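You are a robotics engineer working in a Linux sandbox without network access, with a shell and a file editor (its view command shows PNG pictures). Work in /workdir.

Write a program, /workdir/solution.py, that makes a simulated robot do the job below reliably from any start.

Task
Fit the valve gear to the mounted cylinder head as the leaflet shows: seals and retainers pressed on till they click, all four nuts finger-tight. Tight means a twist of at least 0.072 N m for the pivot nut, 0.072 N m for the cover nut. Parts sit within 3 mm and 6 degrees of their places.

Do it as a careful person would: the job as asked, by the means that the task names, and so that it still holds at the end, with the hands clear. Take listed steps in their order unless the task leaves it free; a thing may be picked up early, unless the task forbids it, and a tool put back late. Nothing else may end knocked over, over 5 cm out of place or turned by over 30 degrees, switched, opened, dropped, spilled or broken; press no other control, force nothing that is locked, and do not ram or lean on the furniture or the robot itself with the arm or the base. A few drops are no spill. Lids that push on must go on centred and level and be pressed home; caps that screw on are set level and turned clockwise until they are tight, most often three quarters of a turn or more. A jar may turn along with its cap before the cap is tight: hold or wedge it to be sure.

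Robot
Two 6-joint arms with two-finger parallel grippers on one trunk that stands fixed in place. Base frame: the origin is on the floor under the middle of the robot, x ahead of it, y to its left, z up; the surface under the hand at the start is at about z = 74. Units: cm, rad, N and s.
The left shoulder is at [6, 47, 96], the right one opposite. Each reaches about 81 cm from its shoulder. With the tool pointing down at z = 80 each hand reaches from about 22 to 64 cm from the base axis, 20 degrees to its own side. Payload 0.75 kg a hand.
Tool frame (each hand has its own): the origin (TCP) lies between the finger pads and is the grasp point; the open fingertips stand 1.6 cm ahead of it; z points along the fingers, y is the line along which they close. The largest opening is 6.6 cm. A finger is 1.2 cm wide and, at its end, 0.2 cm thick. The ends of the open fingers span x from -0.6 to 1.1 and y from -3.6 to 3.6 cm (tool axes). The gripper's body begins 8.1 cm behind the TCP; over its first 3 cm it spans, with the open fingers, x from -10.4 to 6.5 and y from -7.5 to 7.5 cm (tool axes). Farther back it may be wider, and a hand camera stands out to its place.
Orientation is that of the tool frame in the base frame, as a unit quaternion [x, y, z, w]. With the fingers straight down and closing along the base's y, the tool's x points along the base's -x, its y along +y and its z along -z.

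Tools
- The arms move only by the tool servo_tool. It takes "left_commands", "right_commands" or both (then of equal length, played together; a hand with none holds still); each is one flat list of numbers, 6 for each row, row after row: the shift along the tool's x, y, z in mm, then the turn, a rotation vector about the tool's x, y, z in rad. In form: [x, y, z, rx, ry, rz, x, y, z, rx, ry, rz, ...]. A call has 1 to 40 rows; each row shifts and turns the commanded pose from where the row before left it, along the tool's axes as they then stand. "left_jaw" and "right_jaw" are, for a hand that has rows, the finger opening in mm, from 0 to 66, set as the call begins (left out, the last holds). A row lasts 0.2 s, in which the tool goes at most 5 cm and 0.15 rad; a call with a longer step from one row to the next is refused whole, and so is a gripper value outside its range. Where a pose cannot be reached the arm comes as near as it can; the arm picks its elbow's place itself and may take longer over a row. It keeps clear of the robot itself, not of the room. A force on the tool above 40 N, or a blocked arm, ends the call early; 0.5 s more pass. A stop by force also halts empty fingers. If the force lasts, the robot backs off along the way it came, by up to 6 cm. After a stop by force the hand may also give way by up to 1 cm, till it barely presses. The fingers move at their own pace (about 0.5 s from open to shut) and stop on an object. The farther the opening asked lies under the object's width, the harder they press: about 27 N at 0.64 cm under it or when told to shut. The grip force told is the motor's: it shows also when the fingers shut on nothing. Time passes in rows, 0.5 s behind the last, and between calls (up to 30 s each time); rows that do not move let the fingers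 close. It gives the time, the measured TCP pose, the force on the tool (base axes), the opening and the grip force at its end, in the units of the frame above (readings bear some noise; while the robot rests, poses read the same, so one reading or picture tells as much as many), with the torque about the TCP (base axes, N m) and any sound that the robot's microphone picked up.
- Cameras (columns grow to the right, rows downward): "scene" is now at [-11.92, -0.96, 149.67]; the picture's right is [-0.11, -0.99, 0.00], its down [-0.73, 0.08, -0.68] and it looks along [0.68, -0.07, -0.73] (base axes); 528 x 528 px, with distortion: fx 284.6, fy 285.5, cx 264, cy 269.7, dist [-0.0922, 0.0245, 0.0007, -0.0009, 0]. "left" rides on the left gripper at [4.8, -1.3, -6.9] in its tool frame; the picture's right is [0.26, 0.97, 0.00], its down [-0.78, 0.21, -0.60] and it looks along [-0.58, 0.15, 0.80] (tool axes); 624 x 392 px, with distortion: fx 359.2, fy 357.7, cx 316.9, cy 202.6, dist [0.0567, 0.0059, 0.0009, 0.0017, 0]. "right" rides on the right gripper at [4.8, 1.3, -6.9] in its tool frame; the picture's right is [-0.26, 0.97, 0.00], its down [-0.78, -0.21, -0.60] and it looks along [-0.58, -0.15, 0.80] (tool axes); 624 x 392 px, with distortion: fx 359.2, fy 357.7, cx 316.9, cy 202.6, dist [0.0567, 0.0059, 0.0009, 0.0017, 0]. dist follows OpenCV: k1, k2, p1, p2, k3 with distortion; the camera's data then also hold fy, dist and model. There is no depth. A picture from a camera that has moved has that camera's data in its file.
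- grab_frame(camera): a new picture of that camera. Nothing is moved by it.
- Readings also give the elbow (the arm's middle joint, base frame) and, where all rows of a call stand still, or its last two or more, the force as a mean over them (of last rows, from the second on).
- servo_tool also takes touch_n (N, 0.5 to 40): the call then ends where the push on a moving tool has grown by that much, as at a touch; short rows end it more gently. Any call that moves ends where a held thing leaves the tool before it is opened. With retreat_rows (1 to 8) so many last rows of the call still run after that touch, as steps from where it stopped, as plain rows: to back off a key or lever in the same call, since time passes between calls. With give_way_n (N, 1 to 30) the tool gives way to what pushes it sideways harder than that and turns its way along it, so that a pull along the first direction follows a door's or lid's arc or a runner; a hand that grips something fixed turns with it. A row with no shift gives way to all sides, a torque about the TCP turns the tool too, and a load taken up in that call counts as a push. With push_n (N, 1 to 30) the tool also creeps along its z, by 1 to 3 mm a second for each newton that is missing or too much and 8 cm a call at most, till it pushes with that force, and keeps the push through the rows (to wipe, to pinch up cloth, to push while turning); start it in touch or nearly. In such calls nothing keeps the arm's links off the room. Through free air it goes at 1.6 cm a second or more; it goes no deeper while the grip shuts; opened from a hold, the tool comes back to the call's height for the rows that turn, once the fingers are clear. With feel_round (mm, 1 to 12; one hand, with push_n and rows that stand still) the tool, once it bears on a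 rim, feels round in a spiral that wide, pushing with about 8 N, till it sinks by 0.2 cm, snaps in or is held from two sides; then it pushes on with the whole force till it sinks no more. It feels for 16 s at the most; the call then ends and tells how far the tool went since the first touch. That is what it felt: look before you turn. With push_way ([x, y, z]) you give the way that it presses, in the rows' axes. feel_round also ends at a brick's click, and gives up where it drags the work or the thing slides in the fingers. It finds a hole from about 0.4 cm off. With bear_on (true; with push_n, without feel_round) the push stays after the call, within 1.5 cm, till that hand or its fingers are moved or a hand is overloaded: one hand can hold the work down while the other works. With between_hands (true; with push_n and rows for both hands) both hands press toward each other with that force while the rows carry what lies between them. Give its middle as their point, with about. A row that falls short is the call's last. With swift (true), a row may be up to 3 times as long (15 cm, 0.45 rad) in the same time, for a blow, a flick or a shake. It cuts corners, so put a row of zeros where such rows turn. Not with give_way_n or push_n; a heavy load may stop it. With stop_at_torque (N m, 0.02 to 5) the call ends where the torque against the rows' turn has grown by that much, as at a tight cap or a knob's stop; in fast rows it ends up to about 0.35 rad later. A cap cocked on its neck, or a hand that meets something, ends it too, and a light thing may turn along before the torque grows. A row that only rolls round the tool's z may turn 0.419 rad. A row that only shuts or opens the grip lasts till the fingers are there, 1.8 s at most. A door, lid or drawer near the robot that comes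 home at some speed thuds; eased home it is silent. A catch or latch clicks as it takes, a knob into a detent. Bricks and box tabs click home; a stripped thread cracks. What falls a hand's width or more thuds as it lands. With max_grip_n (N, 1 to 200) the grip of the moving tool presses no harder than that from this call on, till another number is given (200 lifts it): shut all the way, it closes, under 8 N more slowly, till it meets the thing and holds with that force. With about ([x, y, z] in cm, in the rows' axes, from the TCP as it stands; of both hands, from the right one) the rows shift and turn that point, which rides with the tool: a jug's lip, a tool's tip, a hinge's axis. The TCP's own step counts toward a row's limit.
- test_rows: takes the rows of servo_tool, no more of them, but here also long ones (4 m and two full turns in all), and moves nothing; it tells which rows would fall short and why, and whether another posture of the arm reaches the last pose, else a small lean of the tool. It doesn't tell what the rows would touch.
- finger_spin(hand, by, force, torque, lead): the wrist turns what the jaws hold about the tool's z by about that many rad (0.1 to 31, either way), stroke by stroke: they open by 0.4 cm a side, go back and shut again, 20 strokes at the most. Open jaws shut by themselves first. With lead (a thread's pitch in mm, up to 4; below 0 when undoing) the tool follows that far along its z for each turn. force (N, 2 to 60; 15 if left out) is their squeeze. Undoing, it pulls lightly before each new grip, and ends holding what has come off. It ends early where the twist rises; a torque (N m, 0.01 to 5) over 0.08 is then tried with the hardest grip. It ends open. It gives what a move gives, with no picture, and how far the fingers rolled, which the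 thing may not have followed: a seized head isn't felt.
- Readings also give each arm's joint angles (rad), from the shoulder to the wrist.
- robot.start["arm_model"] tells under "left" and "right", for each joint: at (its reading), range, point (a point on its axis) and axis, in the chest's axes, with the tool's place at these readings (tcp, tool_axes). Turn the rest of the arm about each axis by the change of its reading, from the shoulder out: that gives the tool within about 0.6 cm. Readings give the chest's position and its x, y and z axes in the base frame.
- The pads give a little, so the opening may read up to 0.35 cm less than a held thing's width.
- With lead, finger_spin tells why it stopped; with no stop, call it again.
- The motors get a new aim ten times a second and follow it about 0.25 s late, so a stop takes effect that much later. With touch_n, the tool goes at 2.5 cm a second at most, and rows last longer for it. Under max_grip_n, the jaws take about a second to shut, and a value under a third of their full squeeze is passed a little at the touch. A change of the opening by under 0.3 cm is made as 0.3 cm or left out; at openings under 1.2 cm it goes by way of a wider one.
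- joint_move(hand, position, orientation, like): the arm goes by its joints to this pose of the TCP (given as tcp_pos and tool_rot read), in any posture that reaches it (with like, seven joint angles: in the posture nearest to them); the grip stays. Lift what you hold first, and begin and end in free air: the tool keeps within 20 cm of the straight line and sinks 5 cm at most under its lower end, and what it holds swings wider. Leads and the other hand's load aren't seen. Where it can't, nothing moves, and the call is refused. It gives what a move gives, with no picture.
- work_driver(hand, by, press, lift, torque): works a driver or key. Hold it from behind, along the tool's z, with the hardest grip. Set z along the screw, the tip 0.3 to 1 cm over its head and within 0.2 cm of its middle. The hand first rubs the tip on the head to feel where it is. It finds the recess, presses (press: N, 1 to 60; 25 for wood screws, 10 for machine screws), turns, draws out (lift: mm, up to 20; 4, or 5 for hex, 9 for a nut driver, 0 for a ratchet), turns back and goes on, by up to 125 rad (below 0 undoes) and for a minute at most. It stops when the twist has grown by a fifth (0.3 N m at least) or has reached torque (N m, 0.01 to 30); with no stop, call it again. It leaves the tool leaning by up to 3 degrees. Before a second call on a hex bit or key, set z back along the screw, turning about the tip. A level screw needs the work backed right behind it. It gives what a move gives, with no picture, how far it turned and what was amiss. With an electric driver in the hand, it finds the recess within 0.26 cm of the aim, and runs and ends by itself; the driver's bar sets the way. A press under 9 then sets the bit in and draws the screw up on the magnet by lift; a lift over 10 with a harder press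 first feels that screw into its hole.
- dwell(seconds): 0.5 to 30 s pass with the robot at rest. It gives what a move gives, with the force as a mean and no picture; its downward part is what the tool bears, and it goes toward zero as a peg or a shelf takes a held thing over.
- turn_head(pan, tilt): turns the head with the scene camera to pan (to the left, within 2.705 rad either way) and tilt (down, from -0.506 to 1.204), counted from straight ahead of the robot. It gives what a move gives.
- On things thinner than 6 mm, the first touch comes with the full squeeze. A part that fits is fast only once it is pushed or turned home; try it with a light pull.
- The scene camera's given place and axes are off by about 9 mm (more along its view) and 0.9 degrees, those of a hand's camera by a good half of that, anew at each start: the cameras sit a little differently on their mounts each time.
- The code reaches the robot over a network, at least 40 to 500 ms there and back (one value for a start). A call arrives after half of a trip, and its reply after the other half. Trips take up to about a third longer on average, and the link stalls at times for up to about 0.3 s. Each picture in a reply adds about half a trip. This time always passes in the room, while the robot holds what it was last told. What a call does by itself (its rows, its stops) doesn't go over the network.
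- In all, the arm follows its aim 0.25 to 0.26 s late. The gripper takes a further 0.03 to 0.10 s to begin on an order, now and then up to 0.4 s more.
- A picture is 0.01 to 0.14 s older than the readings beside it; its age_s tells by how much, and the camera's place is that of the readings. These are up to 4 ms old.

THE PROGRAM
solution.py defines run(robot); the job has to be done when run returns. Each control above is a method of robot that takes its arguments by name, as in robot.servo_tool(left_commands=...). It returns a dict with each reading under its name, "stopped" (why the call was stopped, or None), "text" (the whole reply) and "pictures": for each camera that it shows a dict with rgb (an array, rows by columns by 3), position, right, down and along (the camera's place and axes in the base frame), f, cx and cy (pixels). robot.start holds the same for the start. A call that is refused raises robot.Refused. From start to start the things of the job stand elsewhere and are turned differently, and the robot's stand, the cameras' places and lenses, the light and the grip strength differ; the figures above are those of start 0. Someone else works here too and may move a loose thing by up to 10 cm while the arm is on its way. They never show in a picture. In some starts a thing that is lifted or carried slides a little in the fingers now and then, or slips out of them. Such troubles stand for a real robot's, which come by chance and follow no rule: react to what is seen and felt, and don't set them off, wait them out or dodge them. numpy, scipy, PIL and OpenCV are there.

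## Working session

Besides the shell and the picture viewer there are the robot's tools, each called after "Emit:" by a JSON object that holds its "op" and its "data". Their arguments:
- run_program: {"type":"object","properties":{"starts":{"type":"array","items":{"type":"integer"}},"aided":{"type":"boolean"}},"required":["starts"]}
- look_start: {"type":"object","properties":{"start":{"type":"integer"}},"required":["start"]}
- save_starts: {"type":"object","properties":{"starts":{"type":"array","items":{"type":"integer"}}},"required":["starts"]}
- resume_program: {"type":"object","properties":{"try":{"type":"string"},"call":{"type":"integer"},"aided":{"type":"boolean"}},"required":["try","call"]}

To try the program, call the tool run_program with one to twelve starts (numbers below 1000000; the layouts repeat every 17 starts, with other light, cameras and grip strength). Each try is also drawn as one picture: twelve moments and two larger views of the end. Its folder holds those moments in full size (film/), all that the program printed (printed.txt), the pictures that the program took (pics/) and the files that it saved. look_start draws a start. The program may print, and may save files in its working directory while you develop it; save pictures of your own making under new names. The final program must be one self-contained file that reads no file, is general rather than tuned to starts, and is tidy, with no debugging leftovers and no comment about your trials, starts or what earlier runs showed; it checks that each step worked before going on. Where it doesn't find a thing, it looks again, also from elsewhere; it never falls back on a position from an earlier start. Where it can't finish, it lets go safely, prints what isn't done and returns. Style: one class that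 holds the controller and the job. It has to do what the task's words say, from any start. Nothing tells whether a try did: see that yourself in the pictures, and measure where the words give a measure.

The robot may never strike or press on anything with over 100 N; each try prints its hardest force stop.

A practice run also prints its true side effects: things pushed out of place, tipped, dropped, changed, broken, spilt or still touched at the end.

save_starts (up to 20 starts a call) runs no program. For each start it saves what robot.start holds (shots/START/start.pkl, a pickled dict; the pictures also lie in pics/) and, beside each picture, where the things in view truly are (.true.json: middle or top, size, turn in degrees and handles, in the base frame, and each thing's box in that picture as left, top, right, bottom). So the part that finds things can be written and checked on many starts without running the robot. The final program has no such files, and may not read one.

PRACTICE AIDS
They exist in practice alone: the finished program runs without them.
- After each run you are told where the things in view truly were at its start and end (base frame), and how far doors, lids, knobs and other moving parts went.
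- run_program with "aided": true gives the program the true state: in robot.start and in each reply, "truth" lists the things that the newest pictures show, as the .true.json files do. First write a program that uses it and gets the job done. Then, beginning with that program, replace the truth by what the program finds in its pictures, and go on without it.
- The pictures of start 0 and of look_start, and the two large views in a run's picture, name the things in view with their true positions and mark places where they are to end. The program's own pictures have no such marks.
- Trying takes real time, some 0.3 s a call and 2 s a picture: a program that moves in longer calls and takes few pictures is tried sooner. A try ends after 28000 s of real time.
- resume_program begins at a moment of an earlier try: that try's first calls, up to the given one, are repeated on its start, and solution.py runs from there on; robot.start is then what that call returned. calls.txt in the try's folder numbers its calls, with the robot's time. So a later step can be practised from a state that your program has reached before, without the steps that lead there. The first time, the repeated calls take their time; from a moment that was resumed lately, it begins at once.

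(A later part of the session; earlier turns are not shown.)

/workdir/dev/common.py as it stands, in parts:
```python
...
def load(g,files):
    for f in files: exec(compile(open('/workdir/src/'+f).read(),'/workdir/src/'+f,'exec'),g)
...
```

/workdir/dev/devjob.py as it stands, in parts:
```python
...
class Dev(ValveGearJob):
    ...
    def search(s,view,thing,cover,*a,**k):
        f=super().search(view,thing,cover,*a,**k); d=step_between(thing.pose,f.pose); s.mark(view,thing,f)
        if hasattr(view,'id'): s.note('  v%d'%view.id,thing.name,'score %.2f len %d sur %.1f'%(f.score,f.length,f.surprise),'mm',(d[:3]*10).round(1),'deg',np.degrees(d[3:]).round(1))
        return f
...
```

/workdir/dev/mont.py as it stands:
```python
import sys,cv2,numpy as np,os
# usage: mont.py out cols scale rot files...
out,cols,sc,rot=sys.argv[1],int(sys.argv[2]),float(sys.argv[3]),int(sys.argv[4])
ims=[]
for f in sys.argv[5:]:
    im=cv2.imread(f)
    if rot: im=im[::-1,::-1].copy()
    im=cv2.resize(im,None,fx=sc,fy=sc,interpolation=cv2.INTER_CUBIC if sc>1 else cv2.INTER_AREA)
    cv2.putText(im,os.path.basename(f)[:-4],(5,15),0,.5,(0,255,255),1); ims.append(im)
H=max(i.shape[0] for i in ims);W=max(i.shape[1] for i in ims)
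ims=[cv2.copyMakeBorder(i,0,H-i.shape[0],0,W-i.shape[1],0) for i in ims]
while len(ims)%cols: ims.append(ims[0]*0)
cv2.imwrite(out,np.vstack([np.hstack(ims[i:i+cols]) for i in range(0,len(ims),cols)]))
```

```bash
cd /workdir/runs && echo 19; sed -n '/^457 #207 TROUBLE/,/^501/p' 019_start19/log.txt | cut -c1-170; echo 29; grep -B7 -A4 "out of reach" 019_start29/log.txt | cut -c1-170;  echo 30; grep -B7 -A4 "out of reach" 019_start30/log.txt | cut -c1-170; echo 34; sed -n '/^4[0-9][0-9] .*PLAN retainer/,/^510/p' 019_start34/log.txt | cut -c1-170 | head -50
```

```text
19
457 #207 TROUBLE the retainer lies otherwise than it seemed from afar
457 #207 CHECKPOINT t02 call 207
459 #208 PLAN retainer [47.64 18.42] left t15 A c2.1 at[0. 0.] h119>-40 
469 #210   v55 retainer score 0.81 len 71 sur 1.1 mm [ 0.4 -0.8 -0.4] deg [0.3 1.1 0.2]
469 #210   v55 head score 0.00 len 0 sur 0.0 mm [0. 0. 0.] deg [0. 0. 0.]
469 #210   v55 stand score 0.67 len 116 sur 3.8 mm [ 1.7 -0.9  3.8] deg [-0.1 -2.7 -0.2]
471 #212   v56 retainer score 0.77 len 92 sur 1.0 mm [ 0.3 -0.1 -0.5] deg [ 0.4  0.3 -0.5]
474 #215 gripped retainer 2.22 33.1
483 #218   v57 retainer score 0.68 len 70 sur 1.1 mm [-0.3  0.3 -0.7] deg [-0.6 -0.9 -0. ]
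483 #218   v57 head score 0.80 len 489 sur 0.9 mm [0.3 0.3 0.3] deg [ 0.2 -0.   0.2]
484 #220   v58 retainer score 0.62 len 70 sur 0.6 mm [-0.  -0.1  0.2] deg [-0.6 -0.8 -0. ]
484 #220   v58 head score 0.81 len 500 sur 0.8 mm [0.4 0.  0. ] deg [ 0.2 -0.1  0.1]
488 #223     over 12.30 mm [-0.2 -0.1] z 12.62 deg [-0.1 -0.1 -0. ] F [ 11. -11.   1.] w 2.21
491 #226   v59 retainer score 0.64 len 72 sur 0.5 mm [ 0.  -0.1  0. ] deg [-0.5 -0.8 -0. ]
491 #226   v59 head score 0.79 len 522 sur 0.9 mm [ 0.3  0.3 -0. ] deg [ 0.3 -0.1  0.1]
491 #226     past mm [0.1 0. ] z 11.68 deg [-0.4 -0.7 -0. ] F [ 10. -10.   0.] w 2.21 TRUE [-2.2  2.2 11.8] yaw -147 tilt 1
493 #227 TROUBLE a pose is out of reach
493 #227 CHECKPOINT t03 call 227
498 #231   v60 head score 0.85 len 624 sur 0.2 mm [0.  0.1 0.1] deg [ 0.1 -0.   0. ]
498 #231 INSPECT v60 retainer score 0.81 sure 0.86 len 54 seat 0.86 other 0.49 [-2.4   2.16 11.17] yaw -70 tilt 1 True TRUE [-2.2  2.2 11.2] yaw -147 tilt 0
498 #231 TROUBLE a pose is out of reach
498 #231 CHECKPOINT t04 call 231
501 #234   v61 head score 0.85 len 613 sur 0.3 mm [0.2 0.1 0. ] deg [ 0.1 -0.1  0. ]
29
903 #468   v97 head score 0.73 len 507 sur 0.3 mm [-0.1 -0.   0.1] deg [ 0.1  0.1 -0. ]
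905 #470   v98 rocker score 0.68 len 222 sur 0.2 mm [-0.  -0.  -0.1] deg [-0.1  0.3  0. ]
905 #470   v98 head score 0.73 len 522 sur 0.6 mm [ 0.1 -0.3 -0.1] deg [ 0.   0.1 -0. ]
911 #475     over 14.00 mm [-1.4  1.4] z 13.91 deg [ 0.3  0.5 -0. ] F [-3.  3. -3.] w 1.56
913 #478   v99 rocker score 0.68 len 225 sur 2.9 mm [ 0.7  0.  -0.1] deg [-0.1 -7.8 -1.3]
913 #478   v99 head score 0.72 len 511 sur 0.5 mm [ 0.  -0.2  0. ] deg [0.1 0.1 0. ]
913 #478     past mm [0.9 0. ] z 13.81 deg [-0.1 -7.9 -1.4] F [-9. 13. -1.] w 1.56 TRUE [ 0.5 -2.2 13.6] yaw -1 tilt 7
913 #478 TROUBLE a pose is out of reach
913 #478 CHECKPOINT t01 call 478
917 #481   v100 rocker score 0.67 len 227 sur 0.2 mm [0.1 0.  0.1] deg [-0.1 -0.3 -0. ]
929 #484   v101 rocker score 0.67 len 226 sur 1.3 mm [ 0.2  0.2 -0.7] deg [ 0.1  0.  -0.8]
937 #488 PLAN rocker [31.54 -0.51] left t30 B c2.1 at[0. 0.] h-90>1 
30
768 #450 CHECKPOINT 10 call 450
768 #450 PLAN rocker [ 36.69 -27.85] right t45 B c3.5 at[0. 0.] h-94>0 
776 #453   v95 rocker score 0.72 len 163 sur 0.9 mm [0.6 0.1 0.5] deg [-0.4 -0.9 -1.1]
778 #455   v96 rocker score 0.71 len 226 sur 1.1 mm [ 0.3  0.3 -0.3] deg [-0.6 -0.4 -0.2]
784 #461 gripped rocker 1.57 33.0
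791 #464   v97 rocker score 0.68 len 236 sur 1.7 mm [-0.9 -0.   0.9] deg [ 0.1 -0.8  1. ]
791 #464   v97 head score 0.77 len 318 sur 1.3 mm [0.3 0.7 0.3] deg [-0.2  0.2 -0. ]
791 #464 TROUBLE a pose is out of reach
791 #464 CHECKPOINT t01 call 464
794 #467   v98 rocker score 0.69 len 237 sur 0.2 mm [-0.1 -0.   0.2] deg [0.1 0.3 0. ]
806 #470   v99 rocker score 0.70 len 236 sur 0.6 mm [ 0.  -0.  -0.2] deg [-0.   0.5 -0.2]
812 #474 PLAN rocker [35.65  0.19] left t0 B c3.2 at[0. 0.] h120>135 STAGE [31.16  8.2 ]
34
425 #183 PLAN retainer [29.54  2.8 ] left t10 B c0.5 at[0. 0.] h110>-30 
434 #186   v53 retainer score 0.79 len 72 sur 1.2 mm [ 1.2  0.4 -2.3] deg [-2.5 -2.5 -0.1]
434 #186   v53 head score 0.77 len 191 sur 1.1 mm [-0.2  0.9 -0. ] deg [ 0.3 -0.1  0. ]
436 #188   v54 retainer score 0.68 len 98 sur 1.1 mm [ 0.3 -0.3 -2. ] deg [-0.7 -0.5  0.2]
441 #191 gripped retainer 2.26 26.9
443 #193   !! servo_tool ['stopped in row 5 (left hand): the held thing left the tool; the commanded pose is now the measured one']
445 #193 TROUBLE the retainer has left the fingers
445 #193 CHECKPOINT t01 call 193
452 #197   v55 head score 0.75 len 405 sur 1.1 mm [-0.   0.8 -0.6] deg [ 0.3  0.1 -0.1]
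452 #197    finds [('retainer', np.float64(1.17)), ('cover nut', np.float64(0.98)), ('rocker', np.float64(0.75))]
452 #197 explored left 74.76 {}
452 #197 PLAN retainer [30.89  7.83] left t15 B c0.5 at[0. 0.] h100>-30 
460 #199   v56 retainer score 0.86 len 75 sur 1.3 mm [-0.8 -0.5 -2. ] deg [-2.7 -2.7 -0.1]
460 #199   v56 head score 0.74 len 91 sur 0.4 mm [-0.1  0.2  0. ] deg [-0.1  0.1 -0.1]
462 #201   v57 retainer score 0.70 len 97 sur 1.8 mm [-0.   0.1 -3. ] deg [-1.1  0.2 -0.1]
469 #207 gripped retainer 1.39 27.2
470 #208 TROUBLE the fingers missed the retainer
470 #208 CHECKPOINT t02 call 208
474 #210 PLAN retainer [30.74  7.84] left t10 B c0.5 at[0. 0.] h100>-30 
476 #212   v58 retainer score 0.81 len 73 sur 1.3 mm [ 0.3  1.1 -3.1] deg [-2.5 -2.  -0.3]
476 #212   v58 head score 0.73 len 118 sur 0.8 mm [ 0.4 -0.3  0.2] deg [ 0.1 -0.1 -0.1]
478 #214   v59 retainer score 0.75 len 96 sur 2.6 mm [-0.3  0.3 -3.5] deg [-0.2  0.3  0.2]
484 #219 gripped retainer 1.4 27.4
485 #220 TROUBLE the fingers missed the retainer
485 #220 CHECKPOINT t03 call 220
489 #222 PLAN retainer [30.67  8.09] right t10 B c0.5 at[0. 0.] h90>30 
498 #225   v60 retainer score 0.81 len 89 sur 1.3 mm [ 1.  -0.8 -1.8] deg [-3.2 -0.2  0.1]
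498 #225   v60 head score 0.27 len 55 sur 0.6 mm [ 0.1  0.2 -0.4] deg [ 0.1 -0.   0.1]
500 #227   v61 retainer score 0.59 len 108 sur 2.8 mm [-0.4  0.4 -3.9] deg [-1.5 -0.3  0.3]
506 #232 gripped retainer 1.42 26.7
508 #233 TROUBLE the fingers missed the retainer
508 #233 CHECKPOINT t04 call 233
512 #235 PLAN retainer [30.78  8.11] right t15 B c0.5 at[0. 0.] h90>30 
514 #237   v62 retainer score 0.78 len 87 sur 1.1 mm [ 0.1 -0.3 -1.7] deg [-0.9  2.5 -0.4]
514 #237   v62 head score 0.29 len 48 sur 0.6 mm [-0.1  0.5  0.2] deg [-0.1  0.  -0.1]
516 #239   v63 retainer score 0.74 len 110 sur 1.7 mm [ 0.1  0.1 -2.6] deg [-0.3 -0.3 -0.2]
521 #243 gripped retainer 1.4 26.9
522 #244 TROUBLE the fingers missed the retainer
522 #244 CHECKPOINT t05 call 244
526 #246 PLAN retainer [30.84  8.12] left t30 B c0.8 at[0. 0.] h79>-40 
536 #249   v64 retainer score 0.82 len 73 sur 1.4 mm [ 1.1  1.  -2.1] deg [ 2.1 -3.4 -0.3]
536 #249   v64 head score 0.69 len 88 sur 1.7 mm [ 0.2  0.1 -0.1] deg [ 0.8 -0.   0.1]
538 #251   v65 retainer score 0.74 len 100 sur 1.3 mm [-0.3 -0.1 -1.8] deg [-1.2 -1.2 -0.1]
547 #259 gripped retainer 0.0 21.5
548 #260 TROUBLE the fingers missed the retainer
548 #260 CHECKPOINT t06 call 260
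552 #262 PLAN retainer [30.88  8.2 ] right t30 B c1.2 at[0. 0.] h79>40 
561 #265   v66 retainer score 0.75 len 84 sur 1.6 mm [ 2.4  3.1 -2.4] deg [ 4.   0.2 -0.3]
561 #265   v66 head score 0.76 len 36 sur 0.6 mm [0.3 0.4 0.2] deg [-0.  0. -0.]
563 #267   v67 retainer score 0.73 len 108 sur 1.5 mm [-0.1  0.1 -2.3] deg [-0.5 -0.6  0.5]
```

```bash
cd /workdir/runs && for s in 22 28 29 34; do echo "=== $s"; awk '/CHECKPOINT 13/{p=1} /CHECKPOINT 15/{p=0} p' 019_start$s/log.txt | grep -v "head score\|sticks score\|CHECK" | cut -c1-165 | head -32; done
```

```text
=== 22
1514 #758 PLAN gasket [ 54.06 -30.68] right t5 B c0.8 at[-4.7  0. ] h-80>90 
1526 #760   v114 gasket score 0.88 len 191 sur 0.9 mm [-0.1  1.2 -0.8] deg [0.  5.6 0.1]
1528 #762   v115 gasket score 0.89 len 124 sur 0.9 mm [ 0.3  0.4 -0.7] deg [ 0.3  0.1 -0. ]
1538 #770 gripped gasket 0.02 0.1
1540 #771 TROUBLE the fingers missed the gasket
1543 #773 PLAN gasket [ 54.08 -30.55] right t5 B c1.8 at[-2.3 -4.8] h-169>0 
1561 #775   v116 gasket score 0.81 len 348 sur 0.1 mm [-1.  -0.8 -0.2] deg [ 0.7 -0.2  0.3]
1563 #777   v117 gasket score 0.80 len 209 sur 0.6 mm [ 0.   0.1 -0.3] deg [-0.2 -0.4 -0. ]
1570 #781 gripped gasket 0.03 0.1
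1571 #782 TROUBLE the fingers missed the gasket
1575 #784 PLAN gasket [ 53.98 -30.62] right t0 A c2.0 at[-2.3 -4.8] h11>180 
1591 #786   v118 gasket score 0.80 len 340 sur 0.0 mm [-0.2  0.2  0.1] deg [ 0.2  0.2 -0.1]
1594 #788   v119 gasket score 0.80 len 200 sur 0.7 mm [ 0.1  0.1 -0.1] deg [-0.1 -0.6 -0. ]
1600 #792 gripped gasket 0.59 7.2
1600 #793   !! servo_tool ['stopped in row 4 (right hand): the held thing left the tool; the commanded pose is now the measured one']
1602 #793 TROUBLE the gasket has left the fingers
1611 #798    finds [('gasket', np.float64(1.06)), ('sticks', np.float64(0.99))]
1611 #798 explored right 61.06 {}
1611 #798 PLAN gasket [ 54.04 -30.6 ] right t5 B c0.9 at[-4.7  0. ] h100>-90 
1623 #800   v121 gasket score 0.84 len 305 sur 0.9 mm [ 0.2  0.4 -1.3] deg [ 0.9  5.7 -0.1]
1626 #802   v122 gasket score 0.77 len 246 sur 0.6 mm [ 0.1 -0.3 -0. ] deg [-0.1 -0.3  0.1]
1631 #805 gripped gasket 0.59 8.5
1639 #808   v123 gasket score 0.77 len 55 sur 1.4 mm [ 0.1 -0.5 -0.3] deg [ 0.5 -0.8 -0.1]
1641 #810   v124 gasket score 0.79 len 55 sur 1.3 mm [ 0.2 -0.  -0.5] deg [-0.6 -0.6 -0.1]
1646 #815     over 16.00 mm [0.4 0.2] z 16.23 deg [ 0.1 -0.1 -0. ] F [-3. -2.  0.] w 0.59
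1649 #818   v125 gasket score 0.81 len 56 sur 1.1 mm [ 0.1 -0.1 -0.3] deg [-0.7 -0.6 -0. ]
1649 #818     past mm [-0.1  0.2] z 15.36 deg [-0.7 -1.  -0.1] F [1. 1. 2.] w 0.59 TRUE [ 0.1  0.  15.5] yaw 180 tilt 1
1651 #819     down mm [-0.8  0.5] z 14.16 deg [-0.3 -0.1 -0.2] F [-2. -1.  1.] w 0.59
1653 #820     down mm [-0.4  0.7] z 13.12 deg [-0.1 -0.1 -0. ] F [2. 2. 3.] w 0.59
1655 #821     down mm [-0.4  0.6] z 11.96 deg [-0.2 -0.   0.1] F [1. 2. 2.] w 0.59
1657 #822     down mm [-0.2  0.8] z 10.91 deg [-0.1 -0.1  0.3] F [1. 2. 2.] w 0.59
1659 #823     down mm [-0.4  0.5] z 9.68 deg [-0.1  0.1 -0.1] F [2. 2. 2.] w 0.59
=== 28
1820 #797 PLAN gasket [ 48.44 -18.11] right t10 B c2.0 at[-4.7  0. ] h-90>90 
1836 #800   v120 gasket score 0.87 len 199 sur 1.8 mm [-3.  -1.   1.5] deg [-1.2  1.   0.1]
1839 #802   v121 gasket score 0.91 len 91 sur 1.7 mm [ 0.8  0.2 -1.2] deg [0.4 0.2 0.2]
1850 #810 gripped gasket 0.0 18.9
1852 #811 TROUBLE the fingers missed the gasket
1856 #813 PLAN gasket [ 48.19 -18.17] right t15 B c2.4 at[-4.7  0. ] h90>90 
1869 #815   v122 gasket score 0.87 len 204 sur 0.2 mm [0.1 0.2 0.3] deg [ 0.8 -1.   0.1]
1872 #817   v123 gasket score 0.91 len 94 sur 1.3 mm [ 0.3 -0.5 -1.3] deg [-0.6 -0.  -0. ]
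1878 #820 gripped gasket 0.6 8.0
1883 #823   v124 gasket score 0.85 len 44 sur 1.1 mm [-0.  -0.6 -0.9] deg [0.2 0.7 0.2]
1885 #825   v125 gasket score 0.88 len 44 sur 0.7 mm [-0.1 -0.1 -0.7] deg [ 0.1  0.6 -0. ]
1889 #827     over 16.00 mm [-0.3  0. ] z 16.11 deg [ 0.1 -0.1 -0.1] F [ 8. 12.  1.] w 0.6
1892 #830   v126 gasket score 0.81 len 44 sur 0.7 mm [0.1 0.2 0.2] deg [ 1.3  0.2 -0. ]
1892 #830     past mm [-0.7 -0.7] z 14.94 deg [ 1.2  0.2 -0.2] F [3. 3. 3.] w 0.6 TRUE [ 0.   0.  15.4] yaw 0 tilt 3
1895 #831     down mm [-0.2 -1.3] z 13.93 deg [-0.1 -0.2 -0.3] F [-4. -7. -0.] w 0.57
1898 #832     down mm [-0.3 -0.9] z 12.86 deg [ 0.1 -0.1 -0.3] F [3. 4. 3.] w 0.57
1900 #833     down mm [-0.3 -0.5] z 11.8 deg [ 0.1  0.1 -0.1] F [2. 2. 2.] w 0.57
1902 #834     down mm [-0.4 -0.6] z 10.62 deg [-0.2 -0.2  0.1] F [3. 4. 2.] w 0.57
1904 #835     down mm [-0.2 -0.6] z 10.03 deg [-0.1 -0.2  0. ] F [3. 4. 2.] w 0.57
1912 #839 INSPECT v127 gasket score 0.78 sure 0.83 len 291 seat 0.83 other 0.44 [-0.08  0.07  9.33] yaw 0 tilt 0 True TRUE [0.1 0.1 9.4] yaw 0 tilt 0
1912 #839 DONE gasket TRUE [0.1 0.1 9.4] yaw 0 tilt 0
1912 #839 PLAN cover [52.51 22.22] left t25 B c0.8 at[0. 0.] h88>0 
1922 #842   v128 cover score 0.69 len 324 sur 2.2 mm [ 0.2 -0.2 -2.1] deg [-0.3 -1.  -0.2]
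1922 #842   v128 stand score 0.00 len 0 sur 0.0 mm [0. 0. 0.] deg [0. 0. 0.]
1925 #844   v129 cover score 0.66 len 315 sur 2.6 mm [-0.7  0.1 -2.2] deg [-0.2  0.3  0.1]
1931 #848 gripped cover 2.13 32.8
1933 #850   !! servo_tool ['stopped in row 6 (left hand): the held thing left the tool; the commanded pose is now the measured one']
1936 #850 TROUBLE the cover has left the fingers
1943 #854    finds [('cover', np.float64(1.02))]
1943 #854 explored left 83.57 {}
1943 #854 PLAN cover [51.98 16.99] left t0 B c3.3 at[0. 0.] h130>120 STAGE [30.05  8.83]
1951 #856   v131 cover score 0.73 len 300 sur 2.1 mm [ 0.1 -0.7 -2.6] deg [-0.3  0.3 -0.1]
=== 29
1744 #863 PLAN gasket [ 48.44 -18.32] right t15 B c2.3 at[-4.7  0. ] h87>91 
1759 #866   v132 gasket score 0.89 len 212 sur 0.6 mm [ 0.5 -0.2  3.5] deg [ 0.4 -0.3  0.2]
1762 #868   v133 gasket score 0.88 len 105 sur 1.4 mm [-0.3 -0.  -1.4] deg [-0.9 -0.3 -0.1]
1769 #873 gripped gasket 0.6 8.1
1774 #876   v134 gasket score 0.86 len 47 sur 1.4 mm [-0.2 -0.3 -1. ] deg [-1.8  0.4  0.5]
1776 #878   v135 gasket score 0.86 len 47 sur 0.6 mm [-0.1  0.2 -0.7] deg [-0.5  0.5  0.1]
1779 #880     over 16.00 mm [-0.4 -0.2] z 16.24 deg [0.  0.2 0.1] F [ 4.  4. -0.] w 0.6
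1782 #883   v136 gasket score 0.91 len 47 sur 0.7 mm [-0.  -0.1 -0.4] deg [ 1.1  0.5 -0.2]
1782 #883     past mm [ 0.1 -0.3] z 15.34 deg [ 1.2  0.5 -0.3] F [-5. -6. -0.] w 0.6 TRUE [ 0.1  0.  15.9] yaw 0 tilt 4
1785 #884     down mm [0.8 0.4] z 14.22 deg [ 0.3 -0.1 -0.1] F [-1. -2.  1.] w 0.57
1787 #885     down mm [-0.1 -0.5] z 12.94 deg [ 0.1 -0.2 -0. ] F [1. 1. 2.] w 0.57
1788 #886     down mm [ 0.3 -0.1] z 11.74 deg [-0.   0.2 -0. ] F [0. 0. 2.] w 0.57
1790 #887     down mm [1.  0.8] z 10.79 deg [ 0.4 -0.1 -0.1] F [2. 4. 4.] w 0.6
1790 #888   !! servo_tool ['stopped in row 4 (right hand): the held thing left the tool; the commanded pose is now the measured one']
1792 #888 TROUBLE the gasket has left the fingers
1801 #893 INSPECT v137 gasket score 0.80 sure 0.85 len 282 seat 0.85 other 0.53 [-0.01  0.07  9.35] yaw 0 tilt 0 True TRUE [0.2 0.1 9.4] yaw 0 tilt 0
1801 #893 DONE gasket TRUE [0.2 0.1 9.4] yaw 0 tilt 0
1801 #893 PLAN cover [52.99 17.74] left t0 B c3.3 at[0. 0.] h176>135 STAGE [28.82  4.8 ]
1811 #896   v138 cover score 0.68 len 365 sur 1.5 mm [ 0.7 -1.  -1.9] deg [ 0.3  0.  -0.3]
1811 #896   v138 cover nut score 0.00 len 0 sur 0.0 mm [0. 0. 0.] deg [0. 0. 0.]
1814 #898   v139 cover score 0.62 len 391 sur 2.2 mm [ 1.2 -0.4 -1.1] deg [ 0.3 -0.6 -0.1]
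1821 #904 gripped cover 2.13 32.9
1827 #907   v140 cover score 0.58 len 375 sur 1.8 mm [ 1.1 -0.6 -1.5] deg [-0.8 -0.9 -0.2]
1827 #907   v140 cover score 0.57 len 375 sur 1.1 mm [ 1.2 -0.6 -1.5] deg [-0.8 -0.9 -0.2]
1834 #911 PLAN cover [28.82  4.8 ] left t25 B c0.8 at[0. 0.] h135>1 
1838 #913   v141 cover score 0.65 len 382 sur 1.5 mm [ 0.  -3.1 -1.6] deg [-0.5  0.4  0.1]
1840 #915   v142 cover score 0.66 len 372 sur 2.0 mm [ 0.3  0.3 -1.5] deg [-0.5  0.1 -0. ]
1844 #918 gripped cover 2.13 32.9
1853 #921   v143 cover score 0.60 len 366 sur 0.9 mm [-0.3 -0.2 -0.8] deg [-0.3  0.1 -0.1]
1853 #921   v143 cover score 0.60 len 366 sur 0.5 mm [-0.3 -0.2 -0.8] deg [-0.3  0.1 -0.1]
1854 #923   v144 cover score 0.59 len 367 sur 0.1 mm [-0. -0. -0.] deg [-0.  0. -0.]
1854 #923   v144 cover score 0.60 len 366 sur 0.2 mm [-0.  -0.1 -0.1] deg [-0.1  0.   0. ]
=== 34
1930 #1001 PLAN gasket [ 46.65 -26.78] right t5 B c0.9 at[-4.7  0. ] h88>90 
1942 #1003   v155 gasket score 0.86 len 149 sur 0.5 mm [0.6 0.4 0.3] deg [ 3.5 -0.2 -0.2]
1944 #1005   v156 gasket score 0.93 len 105 sur 1.5 mm [ 0.1 -1.3 -1.5] deg [-0.3 -0.7 -0.1]
1951 #1010 gripped gasket 0.6 7.0
1953 #1012   !! servo_tool ['stopped in row 9 (right hand): the held thing left the tool; the commanded pose is now the measured one']
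1956 #1012 TROUBLE the gasket has left the fingers
1961 #1016    finds [('sticks', np.float64(0.98)), ('gasket', np.float64(0.61)), ('cover nut', np.float64(0.91))]
1961 #1016 explored right 75.45 {'gasket': 1}
1964 #1018    finds [('sticks', np.float64(0.6)), ('gasket', np.float64(0.59)), ('cover nut', np.float64(0.82))]
1964 #1018 explored right 56.91 {'gasket': 1}
1968 #1020    finds [('gasket', np.float64(0.92)), ('sticks', np.float64(0.91))]
1968 #1020 explored right 44.75 {}
1968 #1020 PLAN gasket [ 48.42 -23.5 ] right t5 B c0.9 at[-4.7  0. ] h-93>90 
1982 #1022   v160 gasket score 0.88 len 153 sur 0.7 mm [ 0.4 -0.5  3.8] deg [ 0.7 -0.9 -0. ]
1982 #1022   v160 cover nut score 0.76 len 76 sur 0.3 mm [ 1.4 -0.5 -0.4] deg [ 0.7  0.5 -0.2]
1985 #1024   v161 gasket score 0.86 len 122 sur 1.5 mm [ 1.   1.  -0.6] deg [-0.2  0.8  0.1]
1992 #1028 gripped gasket 0.6 6.6
2001 #1031   v162 gasket score 0.92 len 40 sur 1.0 mm [-0.1  0.4 -1.1] deg [-0.5  0.4  0.3]
2003 #1033   v163 gasket score 0.93 len 40 sur 0.7 mm [-0.1  0.  -0.8] deg [-0.5  0.3  0. ]
2008 #1038     over 16.00 mm [ 0.5 -0. ] z 16.14 deg [-0.1  0.   0.1] F [-8. -9. -2.] w 0.6
2011 #1041   v164 gasket score 0.95 len 40 sur 0.5 mm [ 0.   0.1 -0.2] deg [-0.   0.3  0.3]
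2011 #1041     past mm [-1.6 -0.8] z 15.33 deg [-0.3  0.6  0.7] F [-1.  0.  2.] w 0.6 TRUE [-0.1 -0.1 16. ] yaw 180 tilt 5
2014 #1042     down mm [-0.4 -0.8] z 14.52 deg [-0.1  0.2  0.1] F [2. 2. 4.] w 0.6
2014 #1043   !! servo_tool ['stopped in row 5 (right hand): the held thing left the tool; the commanded pose is now the measured one']
2016 #1043 TROUBLE the gasket has left the fingers
2022 #1046 INSPECT v165 gasket score 0.53 sure 0.58 len 288 seat 0.58 other 0.44 [-0.06  0.02  9.25] yaw -0 tilt 1 True TRUE [-0.9 -0.1 12.9] yaw 180 tilt 50
2022 #1046 DONE gasket TRUE [-0.9 -0.1 12.9] yaw 180 tilt 50
2022 #1046 PLAN cover [44.7  18.99] left t35 A c2.2 at[0. 0.] h179>0 
2034 #1050   v166 cover score 0.71 len 204 sur 3.5 mm [ 1.8 -1.9 -1.1] deg [-0.2  0.   0.2]
2034 #1050   v166 stand score 0.63 len 129 sur 4.6 mm [-0.5 -1.1  3.5] deg [ 0.2  1.7 -0.6]
2034 #1050 TROUBLE the cover lies otherwise than it seemed from afar
2034 #1050 FAILED Traceback (most recent call last):
```

```bash
cd /workdir/runs && for f in 01[4-9]*/log.txt; do n=$(grep -c gripped $f); echo "$f picks $n: $(grep -B1 'left the tool' $f | grep -v -e '^--' | cut -c1-62 | sed 's/servo_tool..//; s/  */ /g' | grep -v stroke | head -6 | tr '\n' '|' | cut -c1-330)"; done; grep -h "no longer where" 01[4-9]*/log.txt
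```

```text
015_start0/log.txt picks 7: 1113 #569 TRUE pivot nut [ 0.5 2.2 13.7] 113.0 0 [13.1 14.3|1115 #570 !! 'stopped in row 3 (right hand): the|1520 #744 !! 'stopped in row 2 (left hand): the |
016_start1/log.txt picks 0: 
016_start12/log.txt picks 0: 
016_start14/log.txt picks 0: 
016_start2/log.txt picks 0: 
016_start21/log.txt picks 0: 
016_start26/log.txt picks 0: 
016_start3/log.txt picks 0: 
016_start7/log.txt picks 0: 
017_start12/log.txt picks 0: 
019_start19/log.txt picks 6: 
019_start20/log.txt picks 26: 1082 #586 turned mm [0.2 0.3] z 13.74 deg [ 0.1 0.1 -59|1082 #587 !! 'stopped in row 6 (left hand): the |2578 #1315 !! 'stopped in row 15 (left hand): th|2616 #1333 !! 'stopped in row 2 (left hand): the|2661 #1355 !! 'stopped in row 12 (left hand): th|2699 #1373 !! 'stopped in row 3 (left hand): the|
019_start22/log.txt picks 23: 1168 #613 !! 'stopped in row 3 (right hand): the|1460 #730 !! 'stopped in row 2 (right hand): the|1600 #792 gripped gasket 0.59 7.2|1600 #793 !! 'stopped in row 4 (right hand): the|2258 #1105 !! 'stopped in row 9 (right hand): th|2410 #1171 !! 'stopped in row 9 (right hand): th|
019_start23/log.txt picks 20: 977 #580 turned mm [ 0.1 -0.2] z 13.72 deg [ -0.1 -0.3 -5|977 #581 !! 'stopped in row 6 (left hand): the h|1594 #871 !! 'stopped in row 11 (left hand): the|1793 #994 turned mm [ 0.5 -0.3] z 15.75 deg [ -0.2 0.1 -|1793 #995 !! 'stopped in row 6 (left hand): the |2054 #1113 !! 'stopped in row 5 (left hand): the|
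019_start28/log.txt picks 21: 1008 #462 turned mm [-0.4 0.1] z 13.7 deg [ 0. 0.4 -5|1008 #463 !! 'stopped in row 6 (left hand): the |1193 #537 !! 'stopped in row 1 (left hand): the |1931 #848 gripped cover 2.13 32.8|1933 #850 !! 'stopped in row 6 (left hand): the |2421 #1061 !! 'stopped in row 2 (left hand): the|
019_start29/log.txt picks 20: 1790 #887 down mm [1. 0.8] z 10.79 deg [ 0.4 -0.1 -0.1] F|1790 #888 !! 'stopped in row 4 (right hand): the|1983 #992 !! 'stopped in row 5 (left hand): the |2302 #1127 !! 'stopped in row 2 (left hand): the|2321 #1136 v165 head score 0.79 len 140 sur 0.5 mm [-0.1 0.|2324 #1139 !! 'stopped in row 11 (left hand): th|
019_start30/log.txt picks 20: 1900 #1069 !! 'stopped in row 9 (left hand): the|2013 #1117 !! 'stopped in row 11 (left hand): th|2099 #1154 !! 'stopped in row 7 (left hand): the|2164 #1184 !! 'stopped in row 3 (left hand): the|2588 #1371 !! 'stopped in row 13 (left hand): th|2664 #1412 !! 'stopped in row 5 (left hand): the|
019_start34/log.txt picks 26: 441 #191 gripped retainer 2.26 26.9|443 #193 !! 'stopped in row 5 (left hand): the h|1951 #1010 gripped gasket 0.6 7.0|1953 #1012 !! 'stopped in row 9 (right hand): th|2014 #1042 down mm [-0.4 -0.8] z 14.52 deg [-0.1 0.2 0.1|2014 #1043 !! 'stopped in row 5 (right hand): th|
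343 #145 TROUBLE the spring is no longer where it was
884 #524 TROUBLE the pivot nut is no longer where it was
```

```bash
cd /workdir/runs && python3 - <<'E'
import re,glob
# large in-hand shifts seen at the first look after a pick
for f in sorted(glob.glob('01[6-9]*/log.txt')):
    L=open(f).read().split('\n'); held=None
    for l in L:
        m=re.search(r'gripped (.*?) [\d.]+ [\d.]+$',l)
        if m: held=m.group(1); k=0; continue
        if 'INSPECT' in l or 'PLAN' in l or 'TROUBLE' in l: held=None
        m=re.search(r'v\d+ (.*?) score ([\d.]+) len \d+ sur ([\d.]+) mm \[(.*?)\] deg \[(.*?)\]',l)
        if held and m and m.group(1)==held:
            k+=1; mm=[float(x) for x in m.group(4).split()]; dg=[float(x) for x in m.group(5).split()]
            if max(map(abs,mm))>2.5 or max(map(abs,dg))>4.5: print(f[:11],k,l[:120])
E
```

```text
019_start20 4 731 #377   v83 rod score 0.90 len 35 sur 1.2 mm [ 0.2 -4.4  0.3] deg [-2.6 -0.1  0.1]
019_start22 4 614 #328   v69 rod score 0.91 len 23 sur 0.7 mm [-0.6  3.1  0.1] deg [1.9 0.3 0. ]
019_start23 4 844 #495   v111 rod score 0.67 len 46 sur 1.0 mm [ 3.7 -0.3 -0.1] deg [-0.1 -2.3 -0.2]
019_start23 1 1673 #913   v146 gasket score 0.73 len 121 sur 5.4 mm [-5.2 -2.8  4.1] deg [ 0.1 -2.5 -3.9]
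019_start23 2 1673 #913   v146 gasket score 0.74 len 122 sur 3.9 mm [-5.3 -2.8  4.4] deg [ 0.4 -2.3 -3.7]
019_start23 3 1673 #913   v146 gasket score 0.74 len 122 sur 3.9 mm [-5.3 -2.8  4.4] deg [ 0.4 -2.2 -3.8]
019_start28 4 780 #350   v80 rod score 0.90 len 23 sur 0.6 mm [-0.6 -2.9 -0.1] deg [-1.7  0.4  0. ]
019_start28 1 1995 #878   v136 cover score 0.40 len 306 sur 4.4 mm [ 3.2  4.1 -0.9] deg [ 3.  -1.6  0.3]
019_start28 2 1995 #878   v136 cover score 0.57 len 316 sur 2.3 mm [ 3.6  1.  -5.5] deg [ 1.2 -2.1  0.2]
019_start28 4 2529 #1112   v156 cover nut score 0.81 len 87 sur 1.0 mm [ 2.1  0.4 -3. ] deg [ 0.6 -2.5  0.1]
019_start28 5 2529 #1112   v156 cover nut score 0.81 len 87 sur 0.8 mm [ 2.1  0.4 -3.1] deg [ 0.6 -2.6  0.1]
019_start29 3 645 #323   v70 rod score 0.89 len 49 sur 1.4 mm [-6.2  1.4  0.3] deg [ 0.8  3.7 -0.3]
019_start29 6 675 #341   v73 rod score 0.80 len 46 sur 1.1 mm [ 4.3 -0.8  0.1] deg [-0.5 -2.5 -0.5]
019_start29 3 729 #376   v79 rod score 0.76 len 23 sur 1.1 mm [-0.9 -4.  -0. ] deg [-2.2  0.5  0.1]
019_start29 3 913 #478   v99 rocker score 0.68 len 225 sur 2.9 mm [ 0.7  0.  -0.1] deg [-0.1 -7.8 -1.3]
019_start30 6 398 #195   v51 spring score 0.61 len 97 sur 1.1 mm [ 0.5  0.5 -3.5] deg [ 0.9 -1.2  0.1]
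019_start30 8 400 #197   v52 spring score 0.60 len 97 sur 1.4 mm [-0.5  0.1 -4.5] deg [ 0.1  0.9 -0. ]
019_start30 10 413 #204   v53 spring score 0.59 len 95 sur 1.3 mm [ 0.3  0.6 -3.4] deg [ 1.1 -0.7  0.2]
019_start30 3 599 #341   v76 rod score 0.85 len 44 sur 0.9 mm [ 3.2 -1.1 -0. ] deg [-0.7 -1.9 -0.4]
019_start30 4 613 #349   v77 rod score 0.75 len 41 sur 1.0 mm [ 3.6 -0.4 -0.1] deg [-0.3 -2.1 -0.7]
019_start30 4 674 #390   v84 rod score 0.80 len 23 sur 0.9 mm [-0.7 -3.7  0.3] deg [-2.2  0.5 -0.1]
019_start30 1 715 #415   v88 rocker score 0.62 len 190 sur 3.5 mm [-2.6 -2.1  1.2] deg [-3.8  3.1 -1.2]
019_start30 3 1325 #739   v128 pivot nut score 0.87 len 69 sur 2.9 mm [ 0.  -0.2 -2.8] deg [-1.  -0.2  0.1]
019_start34 4 793 #427   v92 plate score 0.77 len 166 sur 1.9 mm [-1.5  0.   2.9] deg [ 0.   5.5 -0.1]
019_start34 1 846 #457   v99 plate score 0.78 len 288 sur 6.0 mm [ 1.4  0.7 -3.7] deg [ 3.2 -5.4 -0.1]
019_start34 2 846 #457   v99 plate score 0.78 len 287 sur 5.5 mm [ 1.4  0.7 -3.7] deg [ 3.2 -5.4 -0.1]
019_start34 3 846 #457   v99 plate score 0.78 len 287 sur 5.5 mm [ 1.4  0.7 -3.7] deg [ 3.2 -5.4 -0.1]
```

```bash
cd /workdir/runs && python3 - <<'E'
import pickle
for run,vs,name in (('019_start34',(54,55,56,58,66,68,70,72,74),'spring retainer'),('019_start34',(156,157,159,160),'cork gasket'),('019_start28',(129,130,131),'rocker cover'),('019_start20',range(38,46),'valve spring'),('019_start30',range(104,116),'pivot nut')):
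    for v in vs:
        d=pickle.load(open(f'{run}/v{v:03d}.pkl','rb'))
        print(run,v,[(t['centre'],t['yaw'],t['tilt']) for t in d['truth'] if t['name']==name])
E
cd /workdir; python3 dev/mont.py dev/a.png 2 0.7 0 runs/019_start34/v054.jpg runs/019_start34/v057.jpg runs/019_start34/v160.jpg runs/019_start34/v162.jpg runs/019_start34/v165.jpg runs/019_start28/v130.jpg
```

```text
019_start34 54 [([30.5, 2.7, 74.4], -173.0, 0), ([24.7, -36.7, 74.4], -62.0, 0)]
019_start34 55 [([31.7, 7.7, 74.4], -172.0, 180), ([24.7, -36.7, 74.4], -62.0, 0)]
019_start34 56 [([31.7, 7.7, 74.4], -172.0, 180), ([24.7, -36.7, 74.4], -62.0, 0)]
019_start34 58 [([31.6, 7.9, 74.4], 173.0, 180), ([24.7, -36.7, 74.4], -62.0, 0)]
019_start34 66 []
019_start34 68 [([32.2, 8.9, 74.4], 171.0, 180), ([24.7, -36.7, 74.4], -62.0, 0)]
019_start34 70 []
019_start34 72 [([32.2, 8.9, 74.4], 174.0, 180), ([24.7, -36.7, 74.4], -62.0, 0)]
019_start34 74 [([43.2, -0.6, 87.9], 148.0, 179), ([24.7, -36.7, 74.4], -62.0, 0)]
019_start34 156 [([47.6, -26.9, 74.6], -92.0, 4)]
019_start34 157 [([49.3, -23.6, 74.9], -93.0, 0)]
019_start34 159 [([49.3, -23.6, 74.9], -93.0, 0)]
019_start34 160 [([49.3, -23.6, 74.9], -93.0, 0)]
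019_start28 129 [([52.7, 21.9, 77.5], -2.0, 0)]
019_start28 130 [([52.2, 16.6, 77.5], 39.0, 0)]
019_start28 131 [([52.2, 16.6, 77.5], 39.0, 0)]
019_start20 38 [([42.1, 21.4, 75.5], 133.0, 0), ([46.6, 19.0, 75.5], -180.0, 0)]
019_start20 39 [([42.1, 21.4, 75.5], 133.0, 0), ([46.6, 19.0, 75.5], -180.0, 0)]
019_start20 40 [([42.1, 21.4, 75.5], 133.0, 0), ([46.6, 19.0, 75.5], -180.0, 0)]
019_start20 41 [([42.1, 21.4, 75.5], 133.0, 0), ([46.6, 19.0, 75.5], -180.0, 0)]
019_start20 42 [([52.7, 9.0, 89.0], 1.0, 0), ([46.6, 19.0, 75.5], -180.0, 0)]
019_start20 43 [([52.6, 9.3, 88.7], 2.0, 3), ([46.6, 19.0, 75.5], -180.0, 0)]
019_start20 44 [([53.0, 9.2, 87.8], 2.0, 4), ([46.6, 19.0, 75.5], -180.0, 0)]
019_start20 45 [([52.8, 9.2, 83.9], 3.0, 0), ([46.6, 19.0, 75.5], -180.0, 0)]
019_start30 104 [([34.1, 18.0, 74.6], -108.0, 0)]
019_start30 105 []
019_start30 106 []
019_start30 107 []
019_start30 108 []
019_start30 109 [([34.6, 29.3, 74.6], 127.0, 0)]
019_start30 110 [([34.1, 18.0, 74.6], -108.0, 0), ([31.1, 24.9, 74.6], 125.0, 0)]
019_start30 111 [([34.1, 18.0, 74.6], -108.0, 0), ([31.1, 24.9, 74.6], 125.0, 0)]
019_start30 112 [([34.1, 18.0, 74.6], -108.0, 0), ([31.1, 24.9, 74.6], 125.0, 0)]
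019_start30 113 [([34.1, 18.0, 74.6], -108.0, 0), ([31.1, 24.9, 74.6], 125.0, 0)]
019_start30 114 [([50.3, 9.1, 89.7], -110.0, 1)]
019_start30 115 [([50.4, 9.0, 89.5], -110.0, 1)]
```

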